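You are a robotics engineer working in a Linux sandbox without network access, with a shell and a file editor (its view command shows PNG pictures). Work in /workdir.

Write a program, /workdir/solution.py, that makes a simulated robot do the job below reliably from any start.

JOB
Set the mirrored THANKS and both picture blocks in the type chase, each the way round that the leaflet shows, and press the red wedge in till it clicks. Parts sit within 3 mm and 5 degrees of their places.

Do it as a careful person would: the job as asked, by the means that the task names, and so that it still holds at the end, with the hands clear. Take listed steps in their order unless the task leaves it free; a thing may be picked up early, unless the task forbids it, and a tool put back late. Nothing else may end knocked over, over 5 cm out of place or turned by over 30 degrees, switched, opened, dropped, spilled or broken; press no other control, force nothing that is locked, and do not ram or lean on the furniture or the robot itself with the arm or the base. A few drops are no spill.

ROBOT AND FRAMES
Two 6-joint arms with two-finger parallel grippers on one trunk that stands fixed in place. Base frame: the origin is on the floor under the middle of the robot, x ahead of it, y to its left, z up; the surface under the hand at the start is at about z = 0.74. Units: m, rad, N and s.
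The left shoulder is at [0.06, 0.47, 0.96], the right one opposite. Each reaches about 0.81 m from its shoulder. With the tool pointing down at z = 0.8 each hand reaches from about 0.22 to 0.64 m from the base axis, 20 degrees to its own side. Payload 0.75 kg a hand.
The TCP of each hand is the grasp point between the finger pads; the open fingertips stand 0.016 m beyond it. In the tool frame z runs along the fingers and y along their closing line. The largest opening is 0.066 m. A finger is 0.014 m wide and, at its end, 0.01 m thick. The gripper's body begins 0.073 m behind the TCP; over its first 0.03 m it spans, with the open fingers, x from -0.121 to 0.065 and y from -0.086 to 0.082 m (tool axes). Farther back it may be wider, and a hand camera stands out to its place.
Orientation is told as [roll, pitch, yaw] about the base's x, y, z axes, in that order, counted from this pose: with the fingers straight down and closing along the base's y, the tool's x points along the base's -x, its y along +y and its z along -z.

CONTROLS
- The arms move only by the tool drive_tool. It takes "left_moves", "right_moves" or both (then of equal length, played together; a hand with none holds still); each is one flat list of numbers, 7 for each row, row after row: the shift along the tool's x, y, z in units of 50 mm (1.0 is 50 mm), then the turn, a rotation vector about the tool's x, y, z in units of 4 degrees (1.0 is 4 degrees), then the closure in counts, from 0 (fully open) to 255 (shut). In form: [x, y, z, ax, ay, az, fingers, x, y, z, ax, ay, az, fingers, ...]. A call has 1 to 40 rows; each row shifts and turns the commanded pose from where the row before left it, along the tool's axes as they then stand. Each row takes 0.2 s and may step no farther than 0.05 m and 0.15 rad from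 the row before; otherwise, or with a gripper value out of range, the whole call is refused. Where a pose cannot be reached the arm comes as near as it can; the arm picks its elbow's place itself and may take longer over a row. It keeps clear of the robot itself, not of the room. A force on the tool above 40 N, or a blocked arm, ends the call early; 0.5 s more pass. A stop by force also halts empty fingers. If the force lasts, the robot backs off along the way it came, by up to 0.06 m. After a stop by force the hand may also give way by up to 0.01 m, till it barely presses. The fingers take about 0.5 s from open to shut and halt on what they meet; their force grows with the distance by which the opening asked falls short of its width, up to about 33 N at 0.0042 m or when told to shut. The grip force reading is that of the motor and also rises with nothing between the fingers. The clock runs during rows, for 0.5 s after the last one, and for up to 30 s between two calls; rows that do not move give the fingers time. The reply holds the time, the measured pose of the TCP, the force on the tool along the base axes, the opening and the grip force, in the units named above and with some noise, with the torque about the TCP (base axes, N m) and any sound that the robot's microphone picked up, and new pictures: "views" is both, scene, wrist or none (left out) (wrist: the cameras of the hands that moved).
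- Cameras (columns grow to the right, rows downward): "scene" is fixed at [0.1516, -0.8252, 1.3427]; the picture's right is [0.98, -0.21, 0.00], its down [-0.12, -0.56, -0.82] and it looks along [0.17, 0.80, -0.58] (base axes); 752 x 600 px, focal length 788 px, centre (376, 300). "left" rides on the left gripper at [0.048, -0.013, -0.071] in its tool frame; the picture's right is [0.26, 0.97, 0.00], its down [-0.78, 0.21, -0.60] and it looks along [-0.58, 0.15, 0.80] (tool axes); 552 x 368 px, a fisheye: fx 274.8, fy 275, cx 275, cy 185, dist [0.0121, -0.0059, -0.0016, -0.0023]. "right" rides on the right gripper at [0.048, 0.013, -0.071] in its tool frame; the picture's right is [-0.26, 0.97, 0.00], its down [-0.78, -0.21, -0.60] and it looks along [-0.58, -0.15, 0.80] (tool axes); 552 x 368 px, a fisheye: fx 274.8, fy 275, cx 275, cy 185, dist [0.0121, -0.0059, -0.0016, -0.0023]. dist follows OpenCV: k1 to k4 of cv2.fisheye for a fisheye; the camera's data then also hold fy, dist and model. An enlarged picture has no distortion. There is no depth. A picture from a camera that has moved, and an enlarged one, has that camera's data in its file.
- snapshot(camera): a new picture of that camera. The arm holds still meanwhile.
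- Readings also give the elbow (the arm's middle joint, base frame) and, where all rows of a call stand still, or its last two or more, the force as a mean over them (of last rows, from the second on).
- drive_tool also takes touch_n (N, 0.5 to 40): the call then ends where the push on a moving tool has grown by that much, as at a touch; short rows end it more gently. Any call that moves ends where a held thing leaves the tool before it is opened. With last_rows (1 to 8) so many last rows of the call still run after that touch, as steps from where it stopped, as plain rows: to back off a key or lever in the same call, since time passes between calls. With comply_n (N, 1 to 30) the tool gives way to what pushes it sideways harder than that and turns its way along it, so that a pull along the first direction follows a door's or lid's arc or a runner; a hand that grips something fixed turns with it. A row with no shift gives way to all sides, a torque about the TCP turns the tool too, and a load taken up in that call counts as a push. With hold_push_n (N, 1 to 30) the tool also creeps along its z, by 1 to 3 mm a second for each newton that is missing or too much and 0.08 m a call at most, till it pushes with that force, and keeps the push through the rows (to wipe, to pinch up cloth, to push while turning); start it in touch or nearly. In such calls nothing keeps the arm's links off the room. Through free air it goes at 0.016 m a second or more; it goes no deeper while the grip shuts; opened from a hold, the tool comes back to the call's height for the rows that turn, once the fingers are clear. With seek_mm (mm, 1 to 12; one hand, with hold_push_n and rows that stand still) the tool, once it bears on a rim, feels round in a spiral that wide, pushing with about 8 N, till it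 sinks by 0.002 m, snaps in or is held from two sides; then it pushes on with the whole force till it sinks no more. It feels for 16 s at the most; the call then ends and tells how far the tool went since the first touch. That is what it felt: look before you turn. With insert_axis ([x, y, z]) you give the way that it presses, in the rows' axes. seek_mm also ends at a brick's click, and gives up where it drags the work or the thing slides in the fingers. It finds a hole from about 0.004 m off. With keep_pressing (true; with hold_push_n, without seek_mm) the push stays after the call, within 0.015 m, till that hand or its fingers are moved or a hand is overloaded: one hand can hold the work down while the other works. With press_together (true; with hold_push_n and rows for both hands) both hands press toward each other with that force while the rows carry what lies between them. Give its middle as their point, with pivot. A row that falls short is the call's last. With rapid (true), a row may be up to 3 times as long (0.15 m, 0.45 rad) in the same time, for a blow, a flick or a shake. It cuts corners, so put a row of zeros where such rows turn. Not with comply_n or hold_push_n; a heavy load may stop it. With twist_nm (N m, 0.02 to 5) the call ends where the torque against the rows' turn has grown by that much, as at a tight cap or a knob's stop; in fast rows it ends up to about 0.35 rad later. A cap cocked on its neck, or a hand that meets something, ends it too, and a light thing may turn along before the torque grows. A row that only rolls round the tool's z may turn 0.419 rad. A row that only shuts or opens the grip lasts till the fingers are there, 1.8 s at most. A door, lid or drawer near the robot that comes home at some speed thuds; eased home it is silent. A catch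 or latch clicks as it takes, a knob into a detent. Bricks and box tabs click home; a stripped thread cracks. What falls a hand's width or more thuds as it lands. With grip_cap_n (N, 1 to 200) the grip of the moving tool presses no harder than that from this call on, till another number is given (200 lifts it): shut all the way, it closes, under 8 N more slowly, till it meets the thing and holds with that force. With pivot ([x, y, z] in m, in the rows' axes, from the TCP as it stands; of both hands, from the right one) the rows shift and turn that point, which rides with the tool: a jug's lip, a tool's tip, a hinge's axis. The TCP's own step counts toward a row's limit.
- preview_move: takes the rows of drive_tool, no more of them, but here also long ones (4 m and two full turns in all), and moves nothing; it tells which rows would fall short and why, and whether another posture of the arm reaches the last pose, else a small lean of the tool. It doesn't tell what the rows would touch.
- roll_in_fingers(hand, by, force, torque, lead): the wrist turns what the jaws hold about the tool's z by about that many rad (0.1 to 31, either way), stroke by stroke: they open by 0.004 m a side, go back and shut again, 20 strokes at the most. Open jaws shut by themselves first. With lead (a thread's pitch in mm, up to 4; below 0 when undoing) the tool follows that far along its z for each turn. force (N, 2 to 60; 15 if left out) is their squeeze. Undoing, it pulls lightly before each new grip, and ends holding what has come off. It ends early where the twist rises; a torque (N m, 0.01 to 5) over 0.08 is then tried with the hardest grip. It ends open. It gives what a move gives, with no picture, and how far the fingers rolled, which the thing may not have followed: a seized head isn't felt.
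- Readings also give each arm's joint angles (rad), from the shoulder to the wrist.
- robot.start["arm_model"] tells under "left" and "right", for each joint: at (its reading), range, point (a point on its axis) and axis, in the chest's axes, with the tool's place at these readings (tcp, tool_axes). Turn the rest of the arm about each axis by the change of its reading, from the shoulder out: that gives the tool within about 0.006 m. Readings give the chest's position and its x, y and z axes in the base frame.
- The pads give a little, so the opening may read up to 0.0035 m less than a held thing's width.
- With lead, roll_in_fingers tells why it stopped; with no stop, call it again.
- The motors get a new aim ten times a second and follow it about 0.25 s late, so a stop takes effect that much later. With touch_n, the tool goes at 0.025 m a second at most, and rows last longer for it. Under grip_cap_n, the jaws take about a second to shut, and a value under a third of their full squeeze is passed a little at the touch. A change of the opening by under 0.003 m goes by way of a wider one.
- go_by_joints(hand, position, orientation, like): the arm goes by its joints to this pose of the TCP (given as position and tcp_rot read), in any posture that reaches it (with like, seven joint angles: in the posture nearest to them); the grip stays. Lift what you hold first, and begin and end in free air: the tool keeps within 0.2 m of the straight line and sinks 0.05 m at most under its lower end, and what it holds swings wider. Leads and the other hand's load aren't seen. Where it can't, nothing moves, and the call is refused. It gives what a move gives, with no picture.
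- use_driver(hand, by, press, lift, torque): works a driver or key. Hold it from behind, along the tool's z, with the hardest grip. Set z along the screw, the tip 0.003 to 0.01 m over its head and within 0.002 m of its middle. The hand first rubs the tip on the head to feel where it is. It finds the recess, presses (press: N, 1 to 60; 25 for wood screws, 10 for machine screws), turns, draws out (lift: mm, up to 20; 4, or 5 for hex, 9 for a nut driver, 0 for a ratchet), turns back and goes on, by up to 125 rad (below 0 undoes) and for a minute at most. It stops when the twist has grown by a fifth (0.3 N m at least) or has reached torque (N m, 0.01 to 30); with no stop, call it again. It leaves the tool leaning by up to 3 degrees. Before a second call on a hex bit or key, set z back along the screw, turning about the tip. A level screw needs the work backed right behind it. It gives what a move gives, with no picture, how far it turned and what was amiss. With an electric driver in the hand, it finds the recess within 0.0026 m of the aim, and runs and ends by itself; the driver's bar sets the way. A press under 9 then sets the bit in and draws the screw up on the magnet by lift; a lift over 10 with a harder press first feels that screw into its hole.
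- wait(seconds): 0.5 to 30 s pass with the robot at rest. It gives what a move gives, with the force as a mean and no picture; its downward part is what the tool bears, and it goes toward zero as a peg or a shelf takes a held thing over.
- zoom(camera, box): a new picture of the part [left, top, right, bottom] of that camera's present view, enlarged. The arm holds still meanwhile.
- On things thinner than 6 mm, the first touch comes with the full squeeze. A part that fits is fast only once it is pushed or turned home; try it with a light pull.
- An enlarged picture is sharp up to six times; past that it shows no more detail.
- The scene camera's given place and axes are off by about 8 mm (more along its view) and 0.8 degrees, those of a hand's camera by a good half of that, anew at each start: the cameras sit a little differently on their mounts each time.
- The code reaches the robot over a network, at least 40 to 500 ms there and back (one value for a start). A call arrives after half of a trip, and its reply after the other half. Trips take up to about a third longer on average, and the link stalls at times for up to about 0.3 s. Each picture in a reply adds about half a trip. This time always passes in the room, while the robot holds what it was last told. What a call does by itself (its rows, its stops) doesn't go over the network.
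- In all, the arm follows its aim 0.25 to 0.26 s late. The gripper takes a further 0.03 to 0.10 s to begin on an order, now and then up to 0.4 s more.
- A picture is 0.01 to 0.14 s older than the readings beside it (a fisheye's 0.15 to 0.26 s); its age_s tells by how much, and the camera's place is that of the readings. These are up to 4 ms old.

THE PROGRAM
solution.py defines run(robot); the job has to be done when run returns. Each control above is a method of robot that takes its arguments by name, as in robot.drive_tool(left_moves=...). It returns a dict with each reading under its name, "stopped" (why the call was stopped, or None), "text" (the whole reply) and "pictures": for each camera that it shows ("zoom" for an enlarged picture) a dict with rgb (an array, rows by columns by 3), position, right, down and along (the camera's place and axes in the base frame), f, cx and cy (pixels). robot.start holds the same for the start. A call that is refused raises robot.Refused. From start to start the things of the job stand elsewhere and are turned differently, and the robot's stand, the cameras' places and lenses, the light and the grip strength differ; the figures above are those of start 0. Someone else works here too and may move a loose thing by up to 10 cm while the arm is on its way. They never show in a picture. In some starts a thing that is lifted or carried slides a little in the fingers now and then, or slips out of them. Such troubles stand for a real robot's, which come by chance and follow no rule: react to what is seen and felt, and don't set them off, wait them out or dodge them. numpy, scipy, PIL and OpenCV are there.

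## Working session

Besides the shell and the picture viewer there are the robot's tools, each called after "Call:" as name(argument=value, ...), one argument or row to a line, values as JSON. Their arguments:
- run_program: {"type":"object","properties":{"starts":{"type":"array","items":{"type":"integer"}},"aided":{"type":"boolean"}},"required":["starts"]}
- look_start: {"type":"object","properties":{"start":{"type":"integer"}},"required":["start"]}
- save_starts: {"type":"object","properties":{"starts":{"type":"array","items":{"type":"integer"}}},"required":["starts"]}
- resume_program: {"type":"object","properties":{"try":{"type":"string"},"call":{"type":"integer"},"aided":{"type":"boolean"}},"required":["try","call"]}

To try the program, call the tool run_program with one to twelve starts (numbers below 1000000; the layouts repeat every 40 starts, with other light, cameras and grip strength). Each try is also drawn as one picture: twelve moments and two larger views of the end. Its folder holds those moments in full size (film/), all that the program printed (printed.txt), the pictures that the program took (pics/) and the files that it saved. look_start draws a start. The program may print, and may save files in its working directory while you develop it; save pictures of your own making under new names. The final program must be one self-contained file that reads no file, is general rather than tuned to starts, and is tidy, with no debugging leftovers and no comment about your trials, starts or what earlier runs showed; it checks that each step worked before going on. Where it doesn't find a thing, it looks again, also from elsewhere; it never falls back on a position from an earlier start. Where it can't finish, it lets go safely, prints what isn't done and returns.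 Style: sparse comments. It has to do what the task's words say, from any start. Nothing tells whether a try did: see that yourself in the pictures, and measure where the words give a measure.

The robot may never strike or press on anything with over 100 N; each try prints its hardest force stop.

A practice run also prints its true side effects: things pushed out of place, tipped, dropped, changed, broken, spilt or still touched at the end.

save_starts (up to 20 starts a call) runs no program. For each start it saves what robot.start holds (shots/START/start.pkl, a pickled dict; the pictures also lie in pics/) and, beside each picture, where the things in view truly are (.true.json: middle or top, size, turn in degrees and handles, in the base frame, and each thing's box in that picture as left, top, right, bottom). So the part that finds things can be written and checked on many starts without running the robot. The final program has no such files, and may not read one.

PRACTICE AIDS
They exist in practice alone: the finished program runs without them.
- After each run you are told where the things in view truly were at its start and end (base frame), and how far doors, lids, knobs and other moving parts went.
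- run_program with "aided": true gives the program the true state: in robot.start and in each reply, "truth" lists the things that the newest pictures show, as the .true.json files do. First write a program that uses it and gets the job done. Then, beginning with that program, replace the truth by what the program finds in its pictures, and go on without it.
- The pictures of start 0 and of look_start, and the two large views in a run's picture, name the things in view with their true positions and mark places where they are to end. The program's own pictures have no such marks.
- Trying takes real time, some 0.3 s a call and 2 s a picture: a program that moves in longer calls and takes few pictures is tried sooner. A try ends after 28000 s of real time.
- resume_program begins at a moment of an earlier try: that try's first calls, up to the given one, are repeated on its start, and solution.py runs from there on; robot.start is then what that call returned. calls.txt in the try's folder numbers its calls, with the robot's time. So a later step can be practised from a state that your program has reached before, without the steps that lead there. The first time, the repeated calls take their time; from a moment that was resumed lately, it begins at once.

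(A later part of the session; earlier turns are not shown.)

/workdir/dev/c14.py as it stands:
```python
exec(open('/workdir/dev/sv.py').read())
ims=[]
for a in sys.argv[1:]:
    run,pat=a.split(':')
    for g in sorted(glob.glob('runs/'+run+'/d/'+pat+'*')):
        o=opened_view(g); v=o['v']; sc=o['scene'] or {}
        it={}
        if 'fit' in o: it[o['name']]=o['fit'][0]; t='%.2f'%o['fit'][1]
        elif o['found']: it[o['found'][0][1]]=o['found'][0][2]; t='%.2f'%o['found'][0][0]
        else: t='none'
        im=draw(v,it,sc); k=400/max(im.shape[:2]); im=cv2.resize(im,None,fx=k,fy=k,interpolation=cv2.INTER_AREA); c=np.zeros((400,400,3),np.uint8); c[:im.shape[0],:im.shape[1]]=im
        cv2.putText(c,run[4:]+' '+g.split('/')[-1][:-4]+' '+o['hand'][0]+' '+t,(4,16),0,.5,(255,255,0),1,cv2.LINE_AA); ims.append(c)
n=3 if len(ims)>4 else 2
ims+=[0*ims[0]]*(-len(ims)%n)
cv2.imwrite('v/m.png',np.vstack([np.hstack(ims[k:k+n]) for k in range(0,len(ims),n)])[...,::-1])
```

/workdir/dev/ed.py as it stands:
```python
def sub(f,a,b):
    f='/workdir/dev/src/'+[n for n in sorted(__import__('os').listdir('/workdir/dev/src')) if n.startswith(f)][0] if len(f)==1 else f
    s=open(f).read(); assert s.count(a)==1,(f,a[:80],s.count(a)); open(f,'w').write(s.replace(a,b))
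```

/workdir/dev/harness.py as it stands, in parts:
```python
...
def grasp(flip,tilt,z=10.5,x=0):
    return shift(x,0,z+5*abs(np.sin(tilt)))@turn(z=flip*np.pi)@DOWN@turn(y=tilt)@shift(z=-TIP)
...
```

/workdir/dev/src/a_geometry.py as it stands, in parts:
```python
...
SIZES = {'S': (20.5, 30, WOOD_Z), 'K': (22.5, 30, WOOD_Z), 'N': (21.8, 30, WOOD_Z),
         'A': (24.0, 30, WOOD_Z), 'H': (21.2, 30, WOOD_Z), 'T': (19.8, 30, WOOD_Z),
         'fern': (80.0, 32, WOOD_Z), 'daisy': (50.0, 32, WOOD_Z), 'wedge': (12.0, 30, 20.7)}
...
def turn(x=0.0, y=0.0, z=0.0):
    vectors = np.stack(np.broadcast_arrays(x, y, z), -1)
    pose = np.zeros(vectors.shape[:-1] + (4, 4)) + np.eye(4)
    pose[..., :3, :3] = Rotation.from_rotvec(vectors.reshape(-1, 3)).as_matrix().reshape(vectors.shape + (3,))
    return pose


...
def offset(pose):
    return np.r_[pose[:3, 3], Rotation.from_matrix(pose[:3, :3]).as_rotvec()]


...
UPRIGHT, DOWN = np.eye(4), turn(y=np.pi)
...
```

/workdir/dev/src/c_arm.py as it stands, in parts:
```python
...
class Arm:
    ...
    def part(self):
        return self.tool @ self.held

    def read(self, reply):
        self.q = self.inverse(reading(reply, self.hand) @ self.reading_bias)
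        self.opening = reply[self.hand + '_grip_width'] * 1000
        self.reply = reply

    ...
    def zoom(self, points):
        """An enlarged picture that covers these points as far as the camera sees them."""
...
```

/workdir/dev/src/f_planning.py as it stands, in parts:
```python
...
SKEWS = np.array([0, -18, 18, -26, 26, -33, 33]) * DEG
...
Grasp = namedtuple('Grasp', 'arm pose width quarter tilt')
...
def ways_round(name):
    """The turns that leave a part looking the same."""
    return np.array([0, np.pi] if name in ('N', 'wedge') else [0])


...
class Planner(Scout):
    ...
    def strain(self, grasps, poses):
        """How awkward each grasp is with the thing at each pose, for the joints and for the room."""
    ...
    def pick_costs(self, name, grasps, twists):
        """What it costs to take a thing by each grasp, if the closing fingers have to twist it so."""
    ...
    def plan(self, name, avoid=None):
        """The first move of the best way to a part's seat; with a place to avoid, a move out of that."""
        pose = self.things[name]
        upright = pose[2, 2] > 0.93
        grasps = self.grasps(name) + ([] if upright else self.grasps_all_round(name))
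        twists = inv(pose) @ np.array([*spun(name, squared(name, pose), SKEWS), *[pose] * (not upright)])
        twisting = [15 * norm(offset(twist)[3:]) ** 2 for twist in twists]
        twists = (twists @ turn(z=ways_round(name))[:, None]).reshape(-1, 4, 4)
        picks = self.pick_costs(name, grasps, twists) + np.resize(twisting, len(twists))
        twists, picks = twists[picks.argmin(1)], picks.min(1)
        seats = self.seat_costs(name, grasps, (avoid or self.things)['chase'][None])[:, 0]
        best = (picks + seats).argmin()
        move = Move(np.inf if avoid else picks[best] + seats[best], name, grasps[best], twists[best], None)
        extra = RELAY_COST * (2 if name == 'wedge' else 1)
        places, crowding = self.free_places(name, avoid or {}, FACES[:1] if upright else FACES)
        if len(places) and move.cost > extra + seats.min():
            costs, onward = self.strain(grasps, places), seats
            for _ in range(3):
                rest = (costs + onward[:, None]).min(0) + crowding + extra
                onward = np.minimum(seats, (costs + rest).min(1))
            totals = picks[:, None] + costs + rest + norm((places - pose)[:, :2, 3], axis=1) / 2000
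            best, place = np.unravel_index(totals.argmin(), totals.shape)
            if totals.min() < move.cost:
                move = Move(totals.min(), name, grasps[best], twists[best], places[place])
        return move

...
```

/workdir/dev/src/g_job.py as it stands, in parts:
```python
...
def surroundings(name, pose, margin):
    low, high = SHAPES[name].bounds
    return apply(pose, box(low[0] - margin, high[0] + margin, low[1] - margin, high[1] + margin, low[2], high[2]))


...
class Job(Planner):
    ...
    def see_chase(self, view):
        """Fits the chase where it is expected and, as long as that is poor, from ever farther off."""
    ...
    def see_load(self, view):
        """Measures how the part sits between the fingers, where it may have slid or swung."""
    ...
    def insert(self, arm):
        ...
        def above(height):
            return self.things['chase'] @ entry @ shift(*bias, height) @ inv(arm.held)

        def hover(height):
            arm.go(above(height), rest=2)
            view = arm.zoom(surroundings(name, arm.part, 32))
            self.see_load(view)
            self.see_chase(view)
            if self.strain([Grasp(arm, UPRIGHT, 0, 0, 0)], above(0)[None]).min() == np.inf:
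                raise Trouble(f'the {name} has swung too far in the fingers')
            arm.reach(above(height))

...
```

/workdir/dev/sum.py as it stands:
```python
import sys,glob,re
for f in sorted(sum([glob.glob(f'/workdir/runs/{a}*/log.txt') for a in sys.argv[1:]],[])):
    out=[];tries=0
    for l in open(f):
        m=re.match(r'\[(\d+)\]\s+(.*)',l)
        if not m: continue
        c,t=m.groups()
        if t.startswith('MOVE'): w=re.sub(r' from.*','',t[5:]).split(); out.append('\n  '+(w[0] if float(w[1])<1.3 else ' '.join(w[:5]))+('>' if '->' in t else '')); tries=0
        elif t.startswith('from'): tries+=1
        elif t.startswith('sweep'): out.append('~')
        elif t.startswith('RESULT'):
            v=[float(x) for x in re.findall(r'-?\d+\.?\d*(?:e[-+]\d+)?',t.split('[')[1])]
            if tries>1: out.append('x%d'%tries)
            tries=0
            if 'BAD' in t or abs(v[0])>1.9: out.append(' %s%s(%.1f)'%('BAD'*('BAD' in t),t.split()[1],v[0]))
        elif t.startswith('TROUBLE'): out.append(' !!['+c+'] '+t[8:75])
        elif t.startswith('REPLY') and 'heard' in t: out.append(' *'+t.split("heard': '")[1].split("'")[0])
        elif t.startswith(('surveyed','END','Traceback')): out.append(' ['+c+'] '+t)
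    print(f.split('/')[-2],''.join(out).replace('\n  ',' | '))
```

Call:
run_program(
  starts=[57,59,60,61,63,64,65,66,67,68],
)

```text
start 57: the program ran to its end; ended at 1224 s after 463 calls; force stops 0; side effects: none; picture: runs/035_start57/film.png
truly, at the start (base frame, m): type chase middle [0.511, -0.017, 0.747], turned -90.0 degrees; letter s block middle [0.466, -0.179, 0.752], turned -62.0 degrees; letter k block middle [0.423, 0.108, 0.752], turned 70.0 degrees; letter n block middle [0.346, 0.172, 0.752], turned 158.0 degrees; letter a block middle [0.388, -0.172, 0.752], turned 159.0 degrees; letter h block middle [0.361, 0.099, 0.752], turned 18.0 degrees; letter t block middle [0.556, 0.117, 0.752], turned 65.0 degrees; fern block middle [0.481, 0.269, 0.752], turned 67.0 degrees; daisy block middle [0.531, -0.265, 0.752], turned -27.0 degrees; locking wedge middle [0.351, -0.07, 0.75], turned 155.0 degrees; brass bezel middle [0.42, 0.36, 0.746], turned -90.0 degrees; glass dome middle [0.53, 0.36, 0.755], turned -90.0 degrees; leaflet middle [0.693, 0.021, 0.873], turned -91.0 degrees; fern pane middle [0.432, -0.43, 0.796], turned -90.0 degrees; marble base middle [0.49, 0.49, 0.757], turned -90.0 degrees; daisy pane middle [0.494, -0.43, 0.796], turned -90.0 degrees
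truly, at the end (base frame, m): type chase middle [0.471, -0.023, 0.747], turned -95.0 degrees; letter s block middle [0.451, 0.041, 0.758], turned -95.0 degrees; letter k block middle [0.449, 0.019, 0.758], turned -95.0 degrees; letter n block middle [0.447, -0.003, 0.758], turned -95.0 degrees; letter a block middle [0.445, -0.026, 0.758], turned -95.0 degrees; letter h block middle [0.443, -0.048, 0.758], turned -95.0 degrees; letter t block middle [0.441, -0.069, 0.758], turned -95.0 degrees; fern block middle [0.502, 0.006, 0.758], turned -95.0 degrees; daisy block middle [0.494, -0.07, 0.758], turned -95.0 degrees; locking wedge middle [0.44, -0.085, 0.756], turned -96.0 degrees; fern pane middle [0.432, -0.43, 0.796], turned -90.0 degrees; daisy pane middle [0.432, -0.51, 0.796], turned -90.0 degrees; daisy pane middle [0.494, -0.43, 0.796], turned -90.0 degrees; fern pane middle [0.494, -0.51, 0.796], turned -90.0 degrees; brass bezel middle [0.42, 0.36, 0.746], turned -90.0 degrees; marble base middle [0.49, 0.49, 0.757], turned -90.0 degrees
Trouble: the S is not where it was.
Trouble: the fern slipped out of the fingers.
The type is set and the wedge has clicked.

start 59: the program ran to its end; ended at 967 s after 414 calls; force stops 0; side effects: none; picture: runs/035_start59/film.png
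truly, at the start (base frame, m): type chase middle [0.469, 0.051, 0.747], turned -79.0 degrees; letter s block middle [0.376, -0.18, 0.752], turned 37.0 degrees; letter k block middle [0.44, -0.147, 0.752], turned 29.0 degrees; letter n block middle [0.347, -0.007, 0.752], turned -143.0 degrees; letter a block middle [0.503, -0.206, 0.752], turned -38.0 degrees; letter h block middle [0.506, 0.24, 0.752], turned -25.0 degrees; letter t block middle [0.357, 0.073, 0.752], turned 42.0 degrees; fern block middle [0.399, 0.21, 0.752], turned 156.0 degrees; daisy block middle [0.579, -0.283, 0.752], turned -14.0 degrees; locking wedge middle [0.384, -0.247, 0.75], turned 172.0 degrees; fern pane middle [0.432, -0.38, 0.796], turned -90.0 degrees; daisy pane middle [0.494, -0.38, 0.796], turned -90.0 degrees; fern pane middle [0.558, -0.38, 0.796], turned -90.0 degrees; daisy pane middle [0.432, -0.46, 0.796], turned -90.0 degrees; fern pane middle [0.494, -0.46, 0.796], turned -90.0 degrees; pane stand middle [0.495, -0.42, 0.752], turned -90.0 degrees
truly, at the end (base frame, m): type chase middle [0.469, 0.051, 0.747], turned -79.0 degrees; letter s block middle [0.432, 0.106, 0.758], turned -79.0 degrees; letter k block middle [0.436, 0.085, 0.758], turned -79.0 degrees; letter n block middle [0.441, 0.063, 0.758], turned -79.0 degrees; letter a block middle [0.445, 0.041, 0.758], turned -79.0 degrees; letter h block middle [0.449, 0.018, 0.758], turned -79.0 degrees; letter t block middle [0.454, -0.002, 0.758], turned -79.0 degrees; fern block middle [0.49, 0.086, 0.758], turned -79.0 degrees; daisy block middle [0.505, 0.011, 0.758], turned -79.0 degrees; locking wedge middle [0.456, -0.018, 0.756], turned -79.0 degrees; daisy pane middle [0.432, -0.46, 0.796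], turned -90.0 degrees; fern pane middle [0.432, -0.38, 0.796], turned -90.0 degrees; fern pane middle [0.494, -0.46, 0.796], turned -90.0 degrees; brass bezel middle [0.42, 0.41, 0.746], turned -90.0 degrees; daisy pane middle [0.494, -0.38, 0.796], turned -90.0 degrees; pane stand middle [0.495, -0.42, 0.752], turned -90.0 degrees
Trouble: the daisy slipped out of the fingers.
The type is set and the wedge has clicked.

start 60: the program ran to its end; ended at 952 s after 378 calls; force stops 0; side effects: none; picture: runs/035_start60/film.png
truly, at the start (base frame, m): type chase middle [0.424, 0.062, 0.747], turned -126.0 degrees; letter s block middle [0.286, 0.121, 0.752], turned 160.0 degrees; letter k block middle [0.474, -0.199, 0.752], turned 149.0 degrees; letter n block middle [0.29, 0.059, 0.752], turned -31.0 degrees; letter a block middle [0.298, -0.083, 0.752], turned -131.0 degrees; letter h block middle [0.495, 0.215, 0.752], turned 58.0 degrees; letter t block middle [0.322, 0.34, 0.752], turned -127.0 degrees; fern block middle [0.315, 0.266, 0.752], turned -8.0 degrees; daisy block middle [0.395, -0.252, 0.752], turned 162.0 degrees; locking wedge middle [0.445, -0.09, 0.75], turned -55.0 degrees; fern pane middle [0.382, -0.33, 0.796], turned -90.0 degrees; daisy pane middle [0.444, -0.33, 0.796], turned -90.0 degrees; fern pane middle [0.508, -0.33, 0.796], turned -90.0 degrees; daisy pane middle [0.382, -0.41, 0.796], turned -90.0 degrees; fern pane middle [0.444, -0.41, 0.796], turned -90.0 degrees; pane stand middle [0.445, -0.37, 0.752], turned -90.0 degrees
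truly, at the end (base frame, m): type chase middle [0.425, 0.062, 0.747], turned -126.0 degrees; letter s block middle [0.439, 0.127, 0.758], turned -126.0 degrees; letter k block middle [0.426, 0.11, 0.758], turned -126.0 degrees; letter n block middle [0.413, 0.092, 0.758], turned 54.0 degrees; letter a block middle [0.4, 0.073, 0.758], turned -126.0 degrees; letter h block middle [0.388, 0.055, 0.758], turned -126.0 degrees; letter t block middle [0.375, 0.038, 0.758], turned -126.0 degrees; fern block middle [0.464, 0.072, 0.758], turned -126.0 degrees; daisy block middle [0.42, 0.01, 0.758], turned -126.0 degrees; locking wedge middle [0.365, 0.024, 0.756], turned 54.0 degrees; daisy pane middle [0.382, -0.41, 0.796], turned -90.0 degrees; fern pane middle [0.382, -0.33, 0.796], turned -90.0 degrees; fern pane middle [0.444, -0.41, 0.796], turned -90.0 degrees; brass bezel middle [0.37, 0.46, 0.746], turned -90.0 degrees; daisy pane middle [0.444, -0.33, 0.796], turned -90.0 degrees; daisy pane middle [0.506, -0.41, 0.796], turned -90.0 degrees
Trouble: the H is not where it was.
The type is set and the wedge has clicked.

start 61: the program ran to its end; ended at 817 s after 357 calls; force stops 0; side effects: none; picture: runs/035_start61/film.png
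truly, at the start (base frame, m): type chase middle [0.414, -0.082, 0.747], turned -89.0 degrees; letter s block middle [0.271, 0.014, 0.752], turned 93.0 degrees; letter k block middle [0.415, -0.241, 0.752], turned -148.0 degrees; letter n block middle [0.267, -0.046, 0.752], turned -127.0 degrees; letter a block middle [0.301, -0.266, 0.752], turned -104.0 degrees; letter h block middle [0.303, 0.115, 0.752], turned -35.0 degrees; letter t block middle [0.282, -0.097, 0.752], turned 65.0 degrees; fern block middle [0.384, 0.101, 0.752], turned 178.0 degrees; daisy block middle [0.308, -0.169, 0.752], turned 151.0 degrees; locking wedge middle [0.43, -0.198, 0.75], turned -91.0 degrees; fern pane middle [0.332, -0.48, 0.796], turned -90.0 degrees; daisy pane middle [0.394, -0.48, 0.796], turned -90.0 degrees; fern pane middle [0.458, -0.48, 0.796], turned -90.0 degrees; daisy pane middle [0.332, -0.56, 0.796], turned -90.0 degrees; fern pane middle [0.394, -0.56, 0.796], turned -90.0 degrees; daisy pane middle [0.456, -0.56, 0.796], turned -90.0 degrees
truly, at the end (base frame, m): type chase middle [0.414, -0.082, 0.747], turned -89.0 degrees; letter s block middle [0.387, -0.021, 0.758], turned -89.0 degrees; letter k block middle [0.388, -0.043, 0.758], turned -89.0 degrees; letter n block middle [0.388, -0.065, 0.758], turned 91.0 degrees; letter a block middle [0.389, -0.088, 0.758], turned -89.0 degrees; letter h block middle [0.389, -0.11, 0.758], turned -89.0 degrees; letter t block middle [0.39, -0.131, 0.758], turned -89.0 degrees; fern block middle [0.441, -0.05, 0.758], turned -89.0 degrees; daisy block middle [0.443, -0.127, 0.758], turned -89.0 degrees; locking wedge middle [0.39, -0.148, 0.756], turned 91.0 degrees; fern pane middle [0.332, -0.48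, 0.796], turned -90.0 degrees; daisy pane middle [0.332, -0.56, 0.796], turned -90.0 degrees; daisy pane middle [0.394, -0.48, 0.796], turned -90.0 degrees; fern pane middle [0.394, -0.56, 0.796], turned -90.0 degrees; fern pane middle [0.458, -0.48, 0.796], turned -90.0 degrees; marble base middle [0.39, 0.44, 0.757], turned -90.0 degrees
The type is set and the wedge has clicked.

start 63: the program ran to its end; ended at 1039 s after 428 calls; force stops 0; side effects: none; picture: runs/035_start63/film.png
truly, at the start (base frame, m): type chase middle [0.523, 0.077, 0.747], turned -92.0 degrees; letter s block middle [0.462, -0.153, 0.752], turned -46.0 degrees; letter k block middle [0.441, -0.081, 0.752], turned 148.0 degrees; letter n block middle [0.41, 0.065, 0.752], turned 113.0 degrees; letter a block middle [0.523, -0.06, 0.752], turned -128.0 degrees; letter h block middle [0.41, 0.212, 0.752], turned -98.0 degrees; letter t block middle [0.372, 0.159, 0.752], turned 0.0 degrees; fern block middle [0.519, 0.25, 0.752], turned 55.0 degrees; daisy block middle [0.463, -0.226, 0.752], turned 126.0 degrees; locking wedge middle [0.545, -0.266, 0.75], turned -80.0 degrees; fern pane middle [0.432, -0.38, 0.796], turned -90.0 degrees; daisy pane middle [0.494, -0.38, 0.796], turned -90.0 degrees; brass bezel middle [0.42, 0.41, 0.746], turned -90.0 degrees; fern pane middle [0.558, -0.38, 0.796], turned -90.0 degrees; daisy pane middle [0.432, -0.46, 0.796], turned -90.0 degrees; pane stand middle [0.495, -0.42, 0.752], turned -90.0 degrees
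truly, at the end (base frame, m): type chase middle [0.498, 0.106, 0.747], turned -92.0 degrees; letter s block middle [0.474, 0.168, 0.758], turned -93.0 degrees; letter k block middle [0.474, 0.147, 0.758], turned -93.0 degrees; letter n block middle [0.473, 0.125, 0.758], turned 87.0 degrees; letter a block middle [0.472, 0.102, 0.758], turned -93.0 degrees; letter h block middle [0.471, 0.079, 0.758], turned -92.0 degrees; letter t block middle [0.47, 0.058, 0.758], turned -92.0 degrees; fern block middle [0.527, 0.136, 0.758], turned -92.0 degrees; daisy block middle [0.524, 0.059, 0.758], turned -92.0 degrees; locking wedge middle [0.47, 0.042, 0.756], turned 88.0 degrees; daisy pane middle [0.432, -0.46, 0.796], turned -90.0 degrees; fern pane middle [0.432, -0.38, 0.796], turned -90.0 degrees; fern pane middle [0.494, -0.46, 0.796], turned -90.0 degrees; brass bezel middle [0.42, 0.41, 0.746], turned -90.0 degrees; daisy pane middle [0.494, -0.38, 0.796], turned -90.0 degrees; pane stand middle [0.495, -0.42, 0.752], turned -90.0 degrees
The type is set and the wedge has clicked.

start 64: the program ran to its end; ended at 1017 s after 388 calls; force stops 0; side effects: none; picture: runs/035_start64/film.png
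truly, at the start (base frame, m): type chase middle [0.467, 0.036, 0.747], turned -93.0 degrees; letter s block middle [0.315, 0.106, 0.752], turned 112.0 degrees; letter k block middle [0.422, -0.23, 0.752], turned 34.0 degrees; letter n block middle [0.408, 0.334, 0.752], turned 91.0 degrees; letter a block middle [0.32, 0.019, 0.752], turned 65.0 degrees; letter h block middle [0.311, -0.13, 0.752], turned 30.0 degrees; letter t block middle [0.367, 0.158, 0.752], turned -166.0 degrees; fern block middle [0.469, 0.285, 0.752], turned 89.0 degrees; daisy block middle [0.429, 0.165, 0.752], turned 163.0 degrees; locking wedge middle [0.366, -0.062, 0.75], turned 75.0 degrees; fern pane middle [0.382, -0.33, 0.796], turned -90.0 degrees; daisy pane middle [0.444, -0.33, 0.796], turned -90.0 degrees; leaflet middle [0.647, 0.07, 0.873], turned -90.0 degrees; fern pane middle [0.508, -0.33, 0.796], turned -90.0 degrees; brass bezel middle [0.37, 0.46, 0.746], turned -90.0 degrees; daisy pane middle [0.382, -0.41, 0.796], turned -90.0 degrees
truly, at the end (base frame, m): type chase middle [0.467, 0.036, 0.747], turned -93.0 degrees; letter s block middle [0.445, 0.099, 0.758], turned -93.0 degrees; letter k block middle [0.443, 0.077, 0.758], turned -93.0 degrees; letter n block middle [0.442, 0.055, 0.758], turned -93.0 degrees; letter a block middle [0.44, 0.032, 0.758], turned -93.0 degrees; letter h block middle [0.44, 0.01, 0.758], turned -93.0 degrees; letter t block middle [0.439, -0.011, 0.758], turned -93.0 degrees; fern block middle [0.497, 0.065, 0.758], turned -93.0 degrees; daisy block middle [0.492, -0.011, 0.758], turned -93.0 degrees; locking wedge middle [0.437, -0.028, 0.756], turned 86.0 degrees; daisy pane middle [0.382, -0.41, 0.796], turned -90.0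 degrees; fern pane middle [0.382, -0.33, 0.796], turned -90.0 degrees; brass bezel middle [0.37, 0.46, 0.746], turned -90.0 degrees; fern pane middle [0.444, -0.41, 0.796], turned -90.0 degrees; lantern base middle [0.45, -0.57, 0.796], turned -90.0 degrees; daisy pane middle [0.506, -0.41, 0.796], turned -90.0 degrees
Trouble: the H is not where it was.
The type is set and the wedge has clicked.

start 65: the program ran to its end; ended at 1139 s after 466 calls; force stops 0; side effects: none; picture: runs/035_start65/film.png
truly, at the start (base frame, m): type chase middle [0.503, 0.067, 0.747], turned -92.0 degrees; letter s block middle [0.529, -0.224, 0.752], turned -172.0 degrees; letter k block middle [0.357, 0.108, 0.752], turned 165.0 degrees; letter n block middle [0.41, -0.033, 0.752], turned 170.0 degrees; letter a block middle [0.392, -0.116, 0.752], turned 56.0 degrees; letter h block middle [0.47, 0.187, 0.752], turned -109.0 degrees; letter t block middle [0.408, 0.04, 0.752], turned 135.0 degrees; fern block middle [0.474, 0.246, 0.752], turned -175.0 degrees; daisy block middle [0.43, -0.202, 0.752], turned -38.0 degrees; locking wedge middle [0.522, -0.091, 0.75], turned 46.0 degrees; fern pane middle [0.432, -0.33, 0.796], turned -90.0 degrees; daisy pane middle [0.494, -0.33, 0.796], turned -90.0 degrees; daisy pane middle [0.432, -0.41, 0.796], turned -90.0 degrees; fern pane middle [0.558, -0.33, 0.796], turned -90.0 degrees; fern pane middle [0.494, -0.41, 0.796], turned -90.0 degrees; pane stand middle [0.495, -0.37, 0.752], turned -90.0 degrees
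truly, at the end (base frame, m): type chase middle [0.503, 0.068, 0.747], turned -92.0 degrees; letter s block middle [0.478, 0.129, 0.758], turned -91.0 degrees; letter k block middle [0.477, 0.108, 0.758], turned -91.0 degrees; letter n block middle [0.477, 0.086, 0.758], turned 89.0 degrees; letter a block middle [0.476, 0.063, 0.758], turned -91.0 degrees; letter h block middle [0.476, 0.04, 0.758], turned -91.0 degrees; letter t block middle [0.476, 0.02, 0.758], turned -91.0 degrees; fern block middle [0.53, 0.097, 0.758], turned -91.0 degrees; daisy block middle [0.529, 0.02, 0.758], turned -92.0 degrees; locking wedge middle [0.475, 0.003, 0.756], turned 88.0 degrees; daisy pane middle [0.432, -0.41, 0.796], turned -90.0 degrees; fern pane middle [0.432, -0.33, 0.796], turned -90.0 degrees; brass bezel middle [0.42, 0.46, 0.746], turned -90.0 degrees; fern pane middle [0.494, -0.41, 0.796], turned -90.0 degrees; daisy pane middle [0.494, -0.33, 0.796], turned -90.0 degrees; lantern base middle [0.5, -0.57, 0.796], turned -90.0 degrees
Trouble: the A slipped out of the fingers.
Trouble: the wedge does not sit in the fingers as expected.
The type is set and the wedge has clicked.

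start 66: the program ran to its end; ended at 812 s after 358 calls; force stops 0; side effects: none; picture: runs/035_start66/film.png
truly, at the start (base frame, m): type chase middle [0.45, 0.017, 0.747], turned -104.0 degrees; letter s block middle [0.362, -0.281, 0.752], turned 126.0 degrees; letter k block middle [0.334, -0.148, 0.752], turned -130.0 degrees; letter n block middle [0.339, 0.227, 0.752], turned 127.0 degrees; letter a block middle [0.327, -0.048, 0.752], turned -84.0 degrees; letter h block middle [0.463, 0.197, 0.752], turned -122.0 degrees; letter t block middle [0.406, 0.155, 0.752], turned 165.0 degrees; fern block middle [0.314, 0.034, 0.752], turned -41.0 degrees; daisy block middle [0.499, -0.226, 0.752], turned -50.0 degrees; locking wedge middle [0.377, -0.229, 0.75], turned -128.0 degrees; fern pane middle [0.382, -0.38, 0.796], turned -90.0 degrees; daisy pane middle [0.444, -0.38, 0.796], turned -90.0 degrees; fern pane middle [0.508, -0.38, 0.796], turned -90.0 degrees; daisy pane middle [0.382, -0.46, 0.796], turned -90.0 degrees; fern pane middle [0.444, -0.46, 0.796], turned -90.0 degrees; pane stand middle [0.445, -0.42, 0.752], turned -90.0 degrees
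truly, at the end (base frame, m): type chase middle [0.45, 0.017, 0.747], turned -104.0 degrees; letter s block middle [0.439, 0.082, 0.758], turned -103.0 degrees; letter k block middle [0.434, 0.062, 0.758], turned -103.0 degrees; letter n block middle [0.428, 0.04, 0.758], turned -103.0 degrees; letter a block middle [0.423, 0.018, 0.758], turned -103.0 degrees; letter h block middle [0.418, -0.004, 0.758], turned -103.0 degrees; letter t block middle [0.414, -0.024, 0.758], turned -103.0 degrees; fern block middle [0.484, 0.04, 0.758], turned -104.0 degrees; daisy block middle [0.466, -0.034, 0.758], turned -104.0 degrees; locking wedge middle [0.409, -0.041, 0.756], turned 76.0 degrees; daisy pane middle [0.382, -0.46, 0.796], turned -90.0 degrees; fern pane middle [0.382, -0.38, 0.796], turned -90.0 degrees; fern pane middle [0.444, -0.46, 0.796], turned -90.0 degrees; daisy pane middle [0.444, -0.38, 0.796], turned -90.0 degrees; brass bezel middle [0.37, 0.41, 0.746], turned -90.0 degrees; daisy pane middle [0.506, -0.46, 0.796], turned -90.0 degrees
The type is set and the wedge has clicked.

start 67: the program ran to its end; ended at 948 s after 394 calls; force stops 0; side effects: none; picture: runs/035_start67/film.png
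truly, at the start (base frame, m): type chase middle [0.369, 0.126, 0.747], turned 9.0 degrees; letter s block middle [0.363, -0.232, 0.752], turned -151.0 degrees; letter k block middle [0.508, -0.19, 0.752], turned -20.0 degrees; letter n block middle [0.452, 0.341, 0.752], turned 71.0 degrees; letter a block middle [0.43, -0.101, 0.752], turned 1.0 degrees; letter h block middle [0.416, -0.035, 0.752], turned 152.0 degrees; letter t block middle [0.408, 0.237, 0.752], turned 156.0 degrees; fern block middle [0.365, 0.351, 0.752], turned -30.0 degrees; daisy block middle [0.502, -0.025, 0.752], turned -105.0 degrees; locking wedge middle [0.287, -0.017, 0.75], turned -100.0 degrees; fern pane middle [0.382, -0.33, 0.796], turned -90.0 degrees; daisy pane middle [0.444, -0.33, 0.796], turned -90.0 degrees; fern pane middle [0.508, -0.33, 0.796], turned -90.0 degrees; daisy pane middle [0.382, -0.41, 0.796], turned -90.0 degrees; pane stand middle [0.445, -0.37, 0.752], turned -90.0 degrees; fern pane middle [0.444, -0.41, 0.796], turned -90.0 degrees
truly, at the end (base frame, m): type chase middle [0.369, 0.126, 0.747], turned 9.0 degrees; letter s block middle [0.312, 0.091, 0.758], turned 9.0 degrees; letter k block middle [0.334, 0.094, 0.758], turned 9.0 degrees; letter n block middle [0.356, 0.097, 0.758], turned -171.0 degrees; letter a block middle [0.378, 0.101, 0.758], turned 9.0 degrees; letter h block middle [0.401, 0.104, 0.758], turned 9.0 degrees; letter t block middle [0.421, 0.108, 0.758], turned 9.0 degrees; fern block middle [0.334, 0.147, 0.758], turned 9.0 degrees; daisy block middle [0.41, 0.159, 0.758], turned 9.0 degrees; locking wedge middle [0.437, 0.111, 0.756], turned 9.0 degrees; daisy pane middle [0.382, -0.41, 0.796], turned -90.0 degrees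; fern pane middle [0.382, -0.33, 0.796], turned -90.0 degrees; fern pane middle [0.444, -0.41, 0.796], turned -90.0 degrees; brass bezel middle [0.37, 0.46, 0.746], turned -90.0 degrees; daisy pane middle [0.444, -0.33, 0.796], turned -90.0 degrees; daisy pane middle [0.506, -0.41, 0.796], turned -90.0 degrees
The type is set and the wedge has clicked.

start 68: the program ran to its end; ended at 1301 s after 517 calls; force stops 0; side effects: none; picture: runs/035_start68/film.png
truly, at the start (base frame, m): type chase middle [0.548, -0.013, 0.747], turned -87.0 degrees; letter s block middle [0.597, -0.166, 0.752], turned 2.0 degrees; letter k block middle [0.434, -0.19, 0.752], turned -4.0 degrees; letter n block middle [0.48, 0.109, 0.752], turned -82.0 degrees; letter a block middle [0.434, -0.013, 0.752], turned 134.0 degrees; letter h block middle [0.492, -0.211, 0.752], turned -156.0 degrees; letter t block middle [0.41, 0.195, 0.752], turned -55.0 degrees; fern block middle [0.586, 0.223, 0.752], turned -61.0 degrees; daisy block middle [0.563, -0.244, 0.752], turned 52.0 degrees; locking wedge middle [0.467, -0.346, 0.75], turned -100.0 degrees; brass bezel middle [0.47, 0.36, 0.746], turned -90.0 degrees; glass dome middle [0.58, 0.36, 0.755], turned -90.0 degrees; fern pane middle [0.482, -0.43, 0.796], turned -90.0 degrees; leaflet middle [0.75, 0.014, 0.873], turned -90.0 degrees
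truly, at the end (base frame, m): type chase middle [0.468, 0.006, 0.747], turned -74.0 degrees; letter s block middle [0.426, 0.057, 0.758], turned -74.0 degrees; letter k block middle [0.432, 0.036, 0.758], turned -74.0 degrees; letter n block middle [0.438, 0.015, 0.758], turned -74.0 degrees; letter a block middle [0.444, -0.007, 0.758], turned -73.0 degrees; letter h block middle [0.45, -0.029, 0.758], turned -73.0 degrees; letter t block middle [0.457, -0.049, 0.758], turned -74.0 degrees; fern block middle [0.486, 0.042, 0.758], turned -74.0 degrees; daisy block middle [0.507, -0.031, 0.758], turned -74.0 degrees; locking wedge middle [0.461, -0.064, 0.756], turned 106.0 degrees; daisy pane middle [0.482, -0.51, 0.796], turned -90.0 degrees; fern pane middle [0.482, -0.43, 0.796], turned -90.0 degrees; fern pane middle [0.544, -0.51, 0.796], turned -90.0 degrees; daisy pane middle [0.544, -0.43, 0.796], turned -90.0 degrees; brass bezel middle [0.47, 0.36, 0.746], turned -90.0 degrees; marble base middle [0.54, 0.49, 0.757], turned -90.0 degrees
Trouble: the A is not where it was.
Trouble: the T has swung too far in the fingers.
The type is set and the wedge has clicked.
```

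```bash
cd /workdir; python dev/sum.py 035 | cut -c1-900; ls runs/035_start68; for s in 57 60 64 68; do echo == $s; grep -B4 -A14 "not where it was" runs/035_start$s/log.txt | grep -E "TROUBLE|MOVE|WAYUP" | cut -c1-150; done
```

```text
035_start57  [59] surveyed, missing [] cpu 124 | chase 2.5 r q0 t26> | S !![80] the S is not where it was | S 1.6 r q2 t10> | S | K | N | A | H H(2.0) | T 2.0 l q1 t26> | T | fern !![331] the fern slipped out of the fingers | fern 2.7 l q0 t10> | fern | daisy T(2.0) | wedge *snap BADwedge(0.6) [463] END cpu 339
035_start59  [59] surveyed, missing [] cpu 115 | S 1.6 r q0 t10> | S | K 1.6 r q0 t10> | K | N | A | H | T T(3.1) | fern | daisy 2.4 r q3 t-12> !![310] the daisy slipped out of the fingers | daisy 2.5 r q1 t0> | daisy H(2.1) T(3.4) T(3.2) | wedge *snap [414] END cpu 276
035_start60  [59] surveyed, missing [] cpu 100 | S~~ | K 1.5 r q0 t10> | K | N | A | H !![199] the H is not where it was | H | T | fern | daisy 1.9 r q3 t26> | daisy | wedge *snap BADwedge(1.6) [378] END cpu 272
035_start61  [59] surveyed, missing [] cpu 100 | S | K | N | A | H 1.3 l q0 t10> | H | T | fern 1.4 l q0 t0> | fern | daisy | wedge *snap [357] END cpu 233
035_start63  [59] surveyed, missing [] cpu 119 | chase 2.3 l q2 t18> | S 1.3 r q0 t10> | S | K 1.3 r q2 t10> | K | N | A 1.7 r q2 t-12> | A | H | T | fern | daisy 1.9 r q0 t10> | daisy~~~ | wedge *snap [428] END cpu 290
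035_start64  [61] surveyed, missing [] cpu 107 | S~~ | K 1.6 r q1 t18> | K | N | A | H !![194] the H is not where it was | H | T T(2.0) | fern | daisy 2.0 l q0 t10> | daisy T(2.5) T(2.2) | wedge~ *snap [388] END cpu 274
035_start65  [59] surveyed, missing [] cpu 144 | S 1.5 r q3 t10> | S | K | N | A 1.3 r q0 t10> !![175] the A slipped out of the fingers | A | H | T 1.5 l q3 t10> | T T(2.2) | fern | daisy 2.6 r q2 t10> | daisy 1.3 l q2 t26~x2 T(2.3) T(2.0) | wedge 1.9 r q0 t26 !![405] the wedge does not sit in the fingers as expected H(1.9) T(2.2) | wedge H(1.9) T(1.9) T(1.9) | wedge *snap [466] END cpu 395
035_start66  [61] surveyed, missing [] cpu 115 | S | K 1.6 r q1 t18> | K | N | A | H H(2.3) | T T(2.9) | fern | daisy T(3.1) T(3.3) | wedge *snap [358] END cpu 245
035_start67  [59] surveyed, missing [] cpu 125 | S 1.5 r q3 t10> | S | K~ | N | A 1.4 r q2 t10> | A | H | T T(3.4) | fern BADfern(0.7) | daisy 1.6 r q0 t26> | daisy T(3.7) T(3.5) | wedge *snap [394] END cpu 318
035_start68  [59] surveyed, missing [] cpu 121 | A 2.0 r q3 t-12> | chase 4.4 l q2 t26> | chase 4.6 l q2 t18> | chase 6.7 l q2 t18> | S 2.2 r q2 t18> | S | K | N N(2.1) | A !![255] the A is not where it was | A | H | T !![337] the T has swung too far in the fingers | T T(3.9) | fern | daisy 2.8 r q1 t10> | daisy 1.5 r q0 t33 H(2.1) T(4.1) T(3.6) | wedge *snap BADwedge(0.5) [517] END cpu 365
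calls.txt
d
film
film.png
log.txt
pics
printed.txt
s
solution.py
survey.pkl
track.pkl
== 57
[78] MOVE S 0.5 r q0 t26 from [ 470. -183.] cpu 137
[80] TROUBLE the S is not where it was
== 60
[196]   WAYUP 58 57
[196] MOVE H 0.0 l q2 t10 from [498. 209.] cpu 130
[199] TROUBLE the H is not where it was
== 64
[191]   WAYUP -150 31
[191] MOVE H 0.2 r q0 t18 from [ 307. -125.] cpu 138
[194] TROUBLE the H is not where it was
== 68
[252] MOVE A 0.3 r q0 t18 from [ 417. -118.] cpu 193
[255] TROUBLE the A is not where it was
```

```bash
cd /workdir; for s in 57 60 64 68; do echo == $s; grep -A40 "not where it was" runs/035_start$s/log.txt | grep -m1 -E "MOVE" | cut -c1-150; done; python dev/c14.py 035_start57:0080_id 035_start60:0199_id 035_start64:0194_id 035_start68:0255_id 035_start65:0405_fit_w 035_start68:0337_fit_T; awk '/MOVE T/,/MOVE fern/' runs/035_start68/log.txt | grep -v -E "identify|down" | cut -c1-140 | head -30; grep -B8 -A8 "wedge does not sit" runs/035_start65/log.txt | cut -c1-140
```

```text
== 57
[90] MOVE S 1.6 r q2 t10 ->345,20 from [ 549. -189.] cpu 166
== 60
[211] MOVE H 0.7 l q2 t-12 from [550. 276.] cpu 151
== 64
[206] MOVE H 0.8 r q0 t26 from [ 297. -181.] cpu 158
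== 68
[265] MOVE A 0.7 r q2 t-12 from [ 453. -159.] cpu 213
[324] MOVE T 1.2 l q2 t18 from [415. 195.] cpu 246
[333]   opening 29.1 -0.8 0.0 0.4 0.0 0.0 0.0
[337]   fit T 0.87 130 moved 0.2 0.0 0.8 -0.0 0.2 0.0
[337]   fit chase 0.87 0.76 190 n1 moved -0.7 -0.5 -0.4 -0.1 -0.2 -0.1
[337] TROUBLE the T has swung too far in the fingers
[341]   fit T 0.84 141 moved 0.1 -0.1 -0.3 0.0 -0.4 0.0
[351] MOVE T 1.0 l q2 t26 from [556. 124.] cpu 250
[357]   opening 28.8 -0.6 0.0 0.9 0.0 0.0 -0.0
[362]   fit T 0.82 113 moved -0.7 -0.0 -0.0 -0.0 -0.6 0.0
[362]   fit chase 0.76 0.70 208 n1 moved 0.5 0.4 -0.4 -0.3 -0.1 0.0
[364]   fit T 0.90 120 moved -0.1 -0.1 -0.3 -0.0 0.3 -0.0
[364]   fit chase 0.74 0.62 149 n1 moved -0.3 -0.4 0.4 0.1 0.3 0.1
[364]     from -0.1 -1.0 14.4 -0.2 -0.3 -0.2 [-4.   3.9  0.8] bias [ 4.99 -0.  ]
[379]   fit chase 0.73 0.67 221 n1 moved 0.6 0.3 -0.3 0.2 -0.2 0.0
[379]   fit T 0.88 105 moved 4.7 0.2 0.1 -0.1 0.0 -0.3
[379]   RESULT T [ 3.89  0.25  0.75 -0.08  0.01 -0.34] ok
[379] MOVE fern 0.1 l q2 t10 from [591. 226.] cpu 257
[394]   fit fern 0.87 181 moved 0.5 -0.1 -0.0 0.1 0.1 0.2
[394]   RESULT fern [ 0.51 -0.14  0.66  0.14  0.06  0.18] ok
[394]   fit daisy 0.79 139 moved 0.6 0.3 0.4 0.0 0.0 -0.1
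[394]   RESULT daisy [ 0.58  0.26  1.1   0.03  0.01 -0.09] ok
[394] MOVE wedge 1.9 r q0 t26 skew18 from [515. -93.] cpu 265
[397]   identify [515. -93.] [('wedge', 0.83, -134)] 0.5 -2.0 0.8 0.0 -0.0 -0.0
[401]   opening 30.0 0.5 0.0 -0.5 0.0 -0.0 0.0
[405]   fit wedge 0.04 184 moved -8.8 -0.4 2.3 0.0 40.8 -0.0
[405] TROUBLE the wedge does not sit in the fingers as expected
[409]   fit wedge 0.02 185 moved 7.3 -0.5 -1.7 0.0 -40.4 -0.0
[421]   fit chase 0.89 0.84 335 n1 moved 3.0 0.4 -1.0 0.2 0.6 -0.1
[421]   fit S 0.66 98 moved 0.0 -0.1 -0.2 0.0 -0.0 0.1
[421]   RESULT S [-0.22 -0.1   0.5   0.02 -0.01  0.06] ok
[421]   fit K 0.77 84 moved 0.0 -0.4 -0.4 0.2 -0.0 0.3
[421]   RESULT K [ 0.14 -0.4   0.28  0.17 -0.    0.27] ok
[421]   fit N 0.60 74 moved -0.3 -0.2 -0.2 0.1 0.0 0.2
[421]   RESULT N [ 0.08 -0.23  0.49  0.08  0.02  0.17] ok
```

View /workdir/v/m.png

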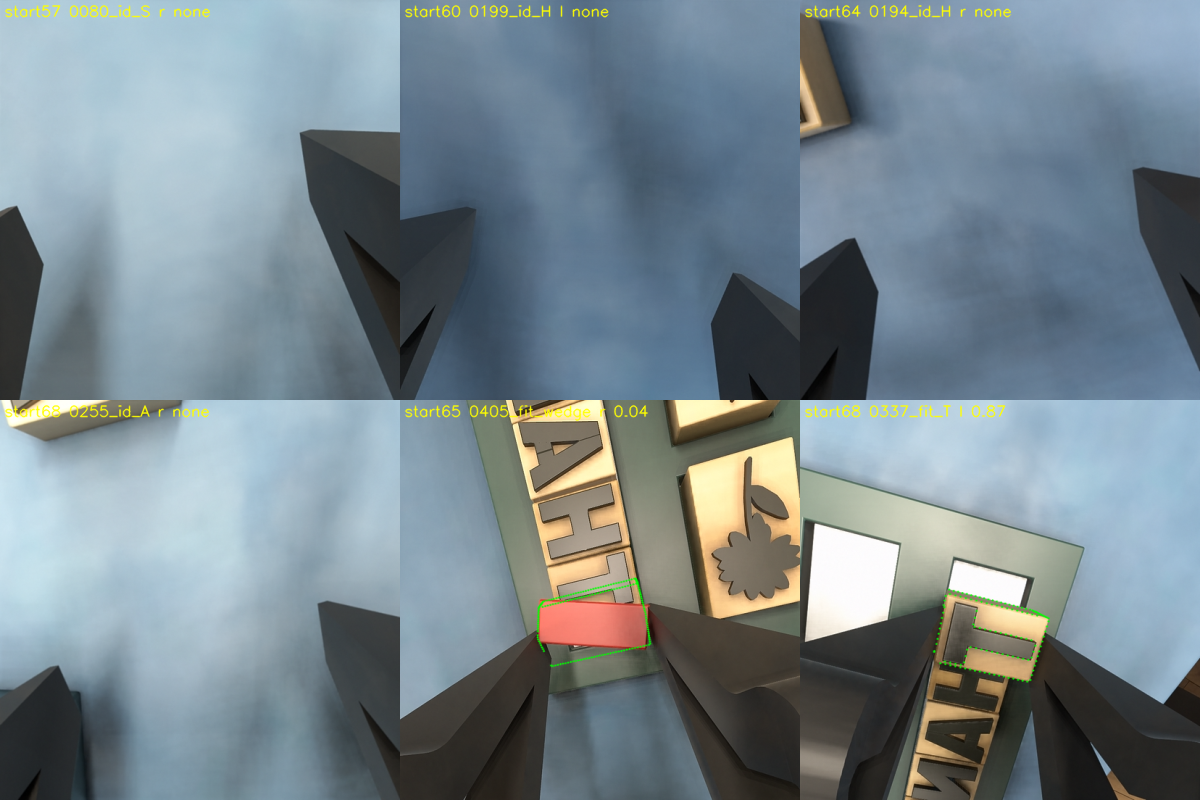

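```bash
cd /workdir; python - <<'E'
exec(open('dev/ed.py').read())
sub('g','''            view = arm.zoom(surroundings(name, arm.part, 32))
            self.see_load(view)
            self.see_chase(view)
            if self.strain([Grasp(arm, UPRIGHT, 0, 0, 0)], above(0)[None]).min() == np.inf:
''','''            view, held = arm.zoom(surroundings(name, arm.part, 32)), arm.held
            self.see_load(view)
            self.see_chase(view)
            swing = norm(offset(inv(held) @ arm.held)[3:])
            if swing > 0.05 and self.strain([Grasp(arm, UPRIGHT, 0, 0, 0)], above(0)[None]).min() == np.inf:
''')
sub('f','''        twists = (twists @ turn(z=ways_round(name))[:, None]).reshape(-1, 4, 4)
        picks = self.pick_costs(name, grasps, twists) + np.resize(twisting, len(twists))
''','''        twists = (twists @ turn(z=ways_round(name))[:, None]).reshape(-1, 4, 4)
        picks = self.pick_costs(name, grasps, twists) + np.tile(twisting, len(ways_round(name)))
''')
sub('f','''        twisting = [15 * norm(offset(twist)[3:]) ** 2 for twist in twists]
''','''        twisting = np.tile([15 * norm(offset(twist)[3:]) ** 2 for twist in twists], (len(grasps), 1))
        # Fingers that close nearly along a diagonal jam on its corners instead of turning the part.
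        sidelong = np.outer([grasp.width for grasp in grasps], abs(np.tan(SKEWS)))
        twisting[:, :len(SKEWS)] += 10 * (sidelong > 0.7 * min(SIZES[name][:2]))
''')
E
grep -E "MOVE chase|chase 0" runs/035_start68/log.txt | head -14 | cut -c1-140; grep -c "MOVE chase" runs/03[2-5]*/log.txt | grep -v ":0" | tr '\n' ' '; echo; grep -h "MOVE chase" runs/03[2-5]*/log.txt | cut -c1-90; cat dev/p1.py
```

```text
[78] MOVE chase 4.4 l q2 t26 ->509,-11 from [554. -11.] cpu 141
[81]   fit chase 0.71 0.65 494 n1 moved -1.7 -1.7 0.1 0.4 -0.5 -0.0
[99] MOVE chase 4.6 l q2 t18 ->510,-14 from [522.  -3.] cpu 153
[102]   fit chase 0.73 0.68 469 n5 moved -1.7 -1.6 -0.5 0.3 -0.2 0.0
[120] MOVE chase 6.7 l q2 t18 ->465,1 from [520. -10.] cpu 165
[123]   fit chase 0.72 0.68 472 n5 moved -2.0 -1.8 -0.2 0.3 -0.2 -0.1
[172]   fit chase 0.77 0.66 255 n1 moved -3.0 -1.7 0.6 0.1 -0.2 0.0
[175]   fit chase 0.73 0.66 172 n1 moved 0.0 -0.3 -0.1 0.2 0.0 0.0
[189]   fit chase 0.77 0.75 237 n1 moved -0.1 -0.2 -0.3 0.1 -0.1 -0.1
[202]   fit chase 0.76 0.74 349 n1 moved 1.5 1.8 0.6 0.2 0.3 0.1
[205]   fit chase 0.74 0.67 304 n1 moved 0.1 -0.2 -0.2 0.2 0.0 -0.0
[220]   fit chase 0.74 0.72 334 n1 moved 0.1 0.2 -0.1 -0.2 0.1 -0.0
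[232]   fit chase 0.78 0.75 283 n1 moved -1.6 -1.1 -0.4 -0.7 -0.5 -0.1
[236]   fit chase 0.81 0.78 213 n1 moved -0.1 0.2 -0.4 0.2 0.1 -0.0
runs/033_start41/log.txt:1 runs/033_start44/log.txt:1 runs/033_start45/log.txt:2 runs/034_start48/log.txt:1 runs/034_start54/log.txt:1 runs/034_start57/log.txt:1 runs/035_start57/log.txt:1 runs/035_start63/log.txt:1 runs/035_start68/log.txt:3 
[59] MOVE chase 3.0 r q0 t18 ->532,-126 from [ 565. -105.] cpu 89
[59] MOVE chase 2.6 r q0 t18 ->482,-14 from [504. -26.] cpu 97
[76] MOVE chase 5.4 l q2 t26 ->512,7 from [556.   8.] cpu 124
[97] MOVE chase 7.2 l q2 t18 ->478,16 from [523.  16.] cpu 135
[67] MOVE chase 2.0 l q2 t10 ->482,88 from [515.  66.] cpu 114
[59] MOVE chase 1.5 l q0 t10 ->295,119 from [262. 119.] cpu 116
[59] MOVE chase 2.5 r q0 t26 ->470,-20 from [515. -20.] cpu 124
[59] MOVE chase 2.5 r q0 t26 ->470,-20 from [515. -20.] cpu 132
[59] MOVE chase 2.3 l q2 t18 ->500,103 from [522.  71.] cpu 127
[78] MOVE chase 4.4 l q2 t26 ->509,-11 from [554. -11.] cpu 141
[99] MOVE chase 4.6 l q2 t18 ->510,-14 from [522.  -3.] cpu 153
[120] MOVE chase 6.7 l q2 t18 ->465,1 from [520. -10.] cpu 165
exec(open('/workdir/dev/sv.py').read())
import sys,time
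def sim(f,name,stance,xy,yaw,verbose=True):
    j=revived(f); j.things[name]=flat(*xy,yaw)@stances(name)[stance]
    out=[]
    for k in range(7):
        t=time.process_time(); m=j.plan(name); g=m.grasp
        out.append('%.1f %s q%d t%d%s [%.0fs]'%(m.cost,g.arm.hand[0],g.quarter,round(g.tilt/DEG),' ->%d,%d up%s yaw%d'%(*m.to[:2,3],np.round(m.to[2,:3]).astype(int),yaw_of(m.to@inv(resting(name,m.to)))/DEG) if m.to is not None else '',time.process_time()-t))
        if m.to is None or m.cost==np.inf: break
        j.things[name]=m.to; j.stopovers.append((name,m.to[:2,3]))
    print(name,stance,xy,round(yaw/DEG),' | '.join(out),flush=True)
    return j
if __name__=='__main__':
    f='runs/029_start14/s/0142.pkl'
    j=revived(f); print({n:np.round(p[:2,3]) for n,p in j.things.items()}, j.seated.keys())
    for name,st in (('K',1),('K',3),('K',5),('N',5),('wedge',5),('wedge',1),('wedge',3)):
        sim(f,name,st,(380,-150),0.4)
```

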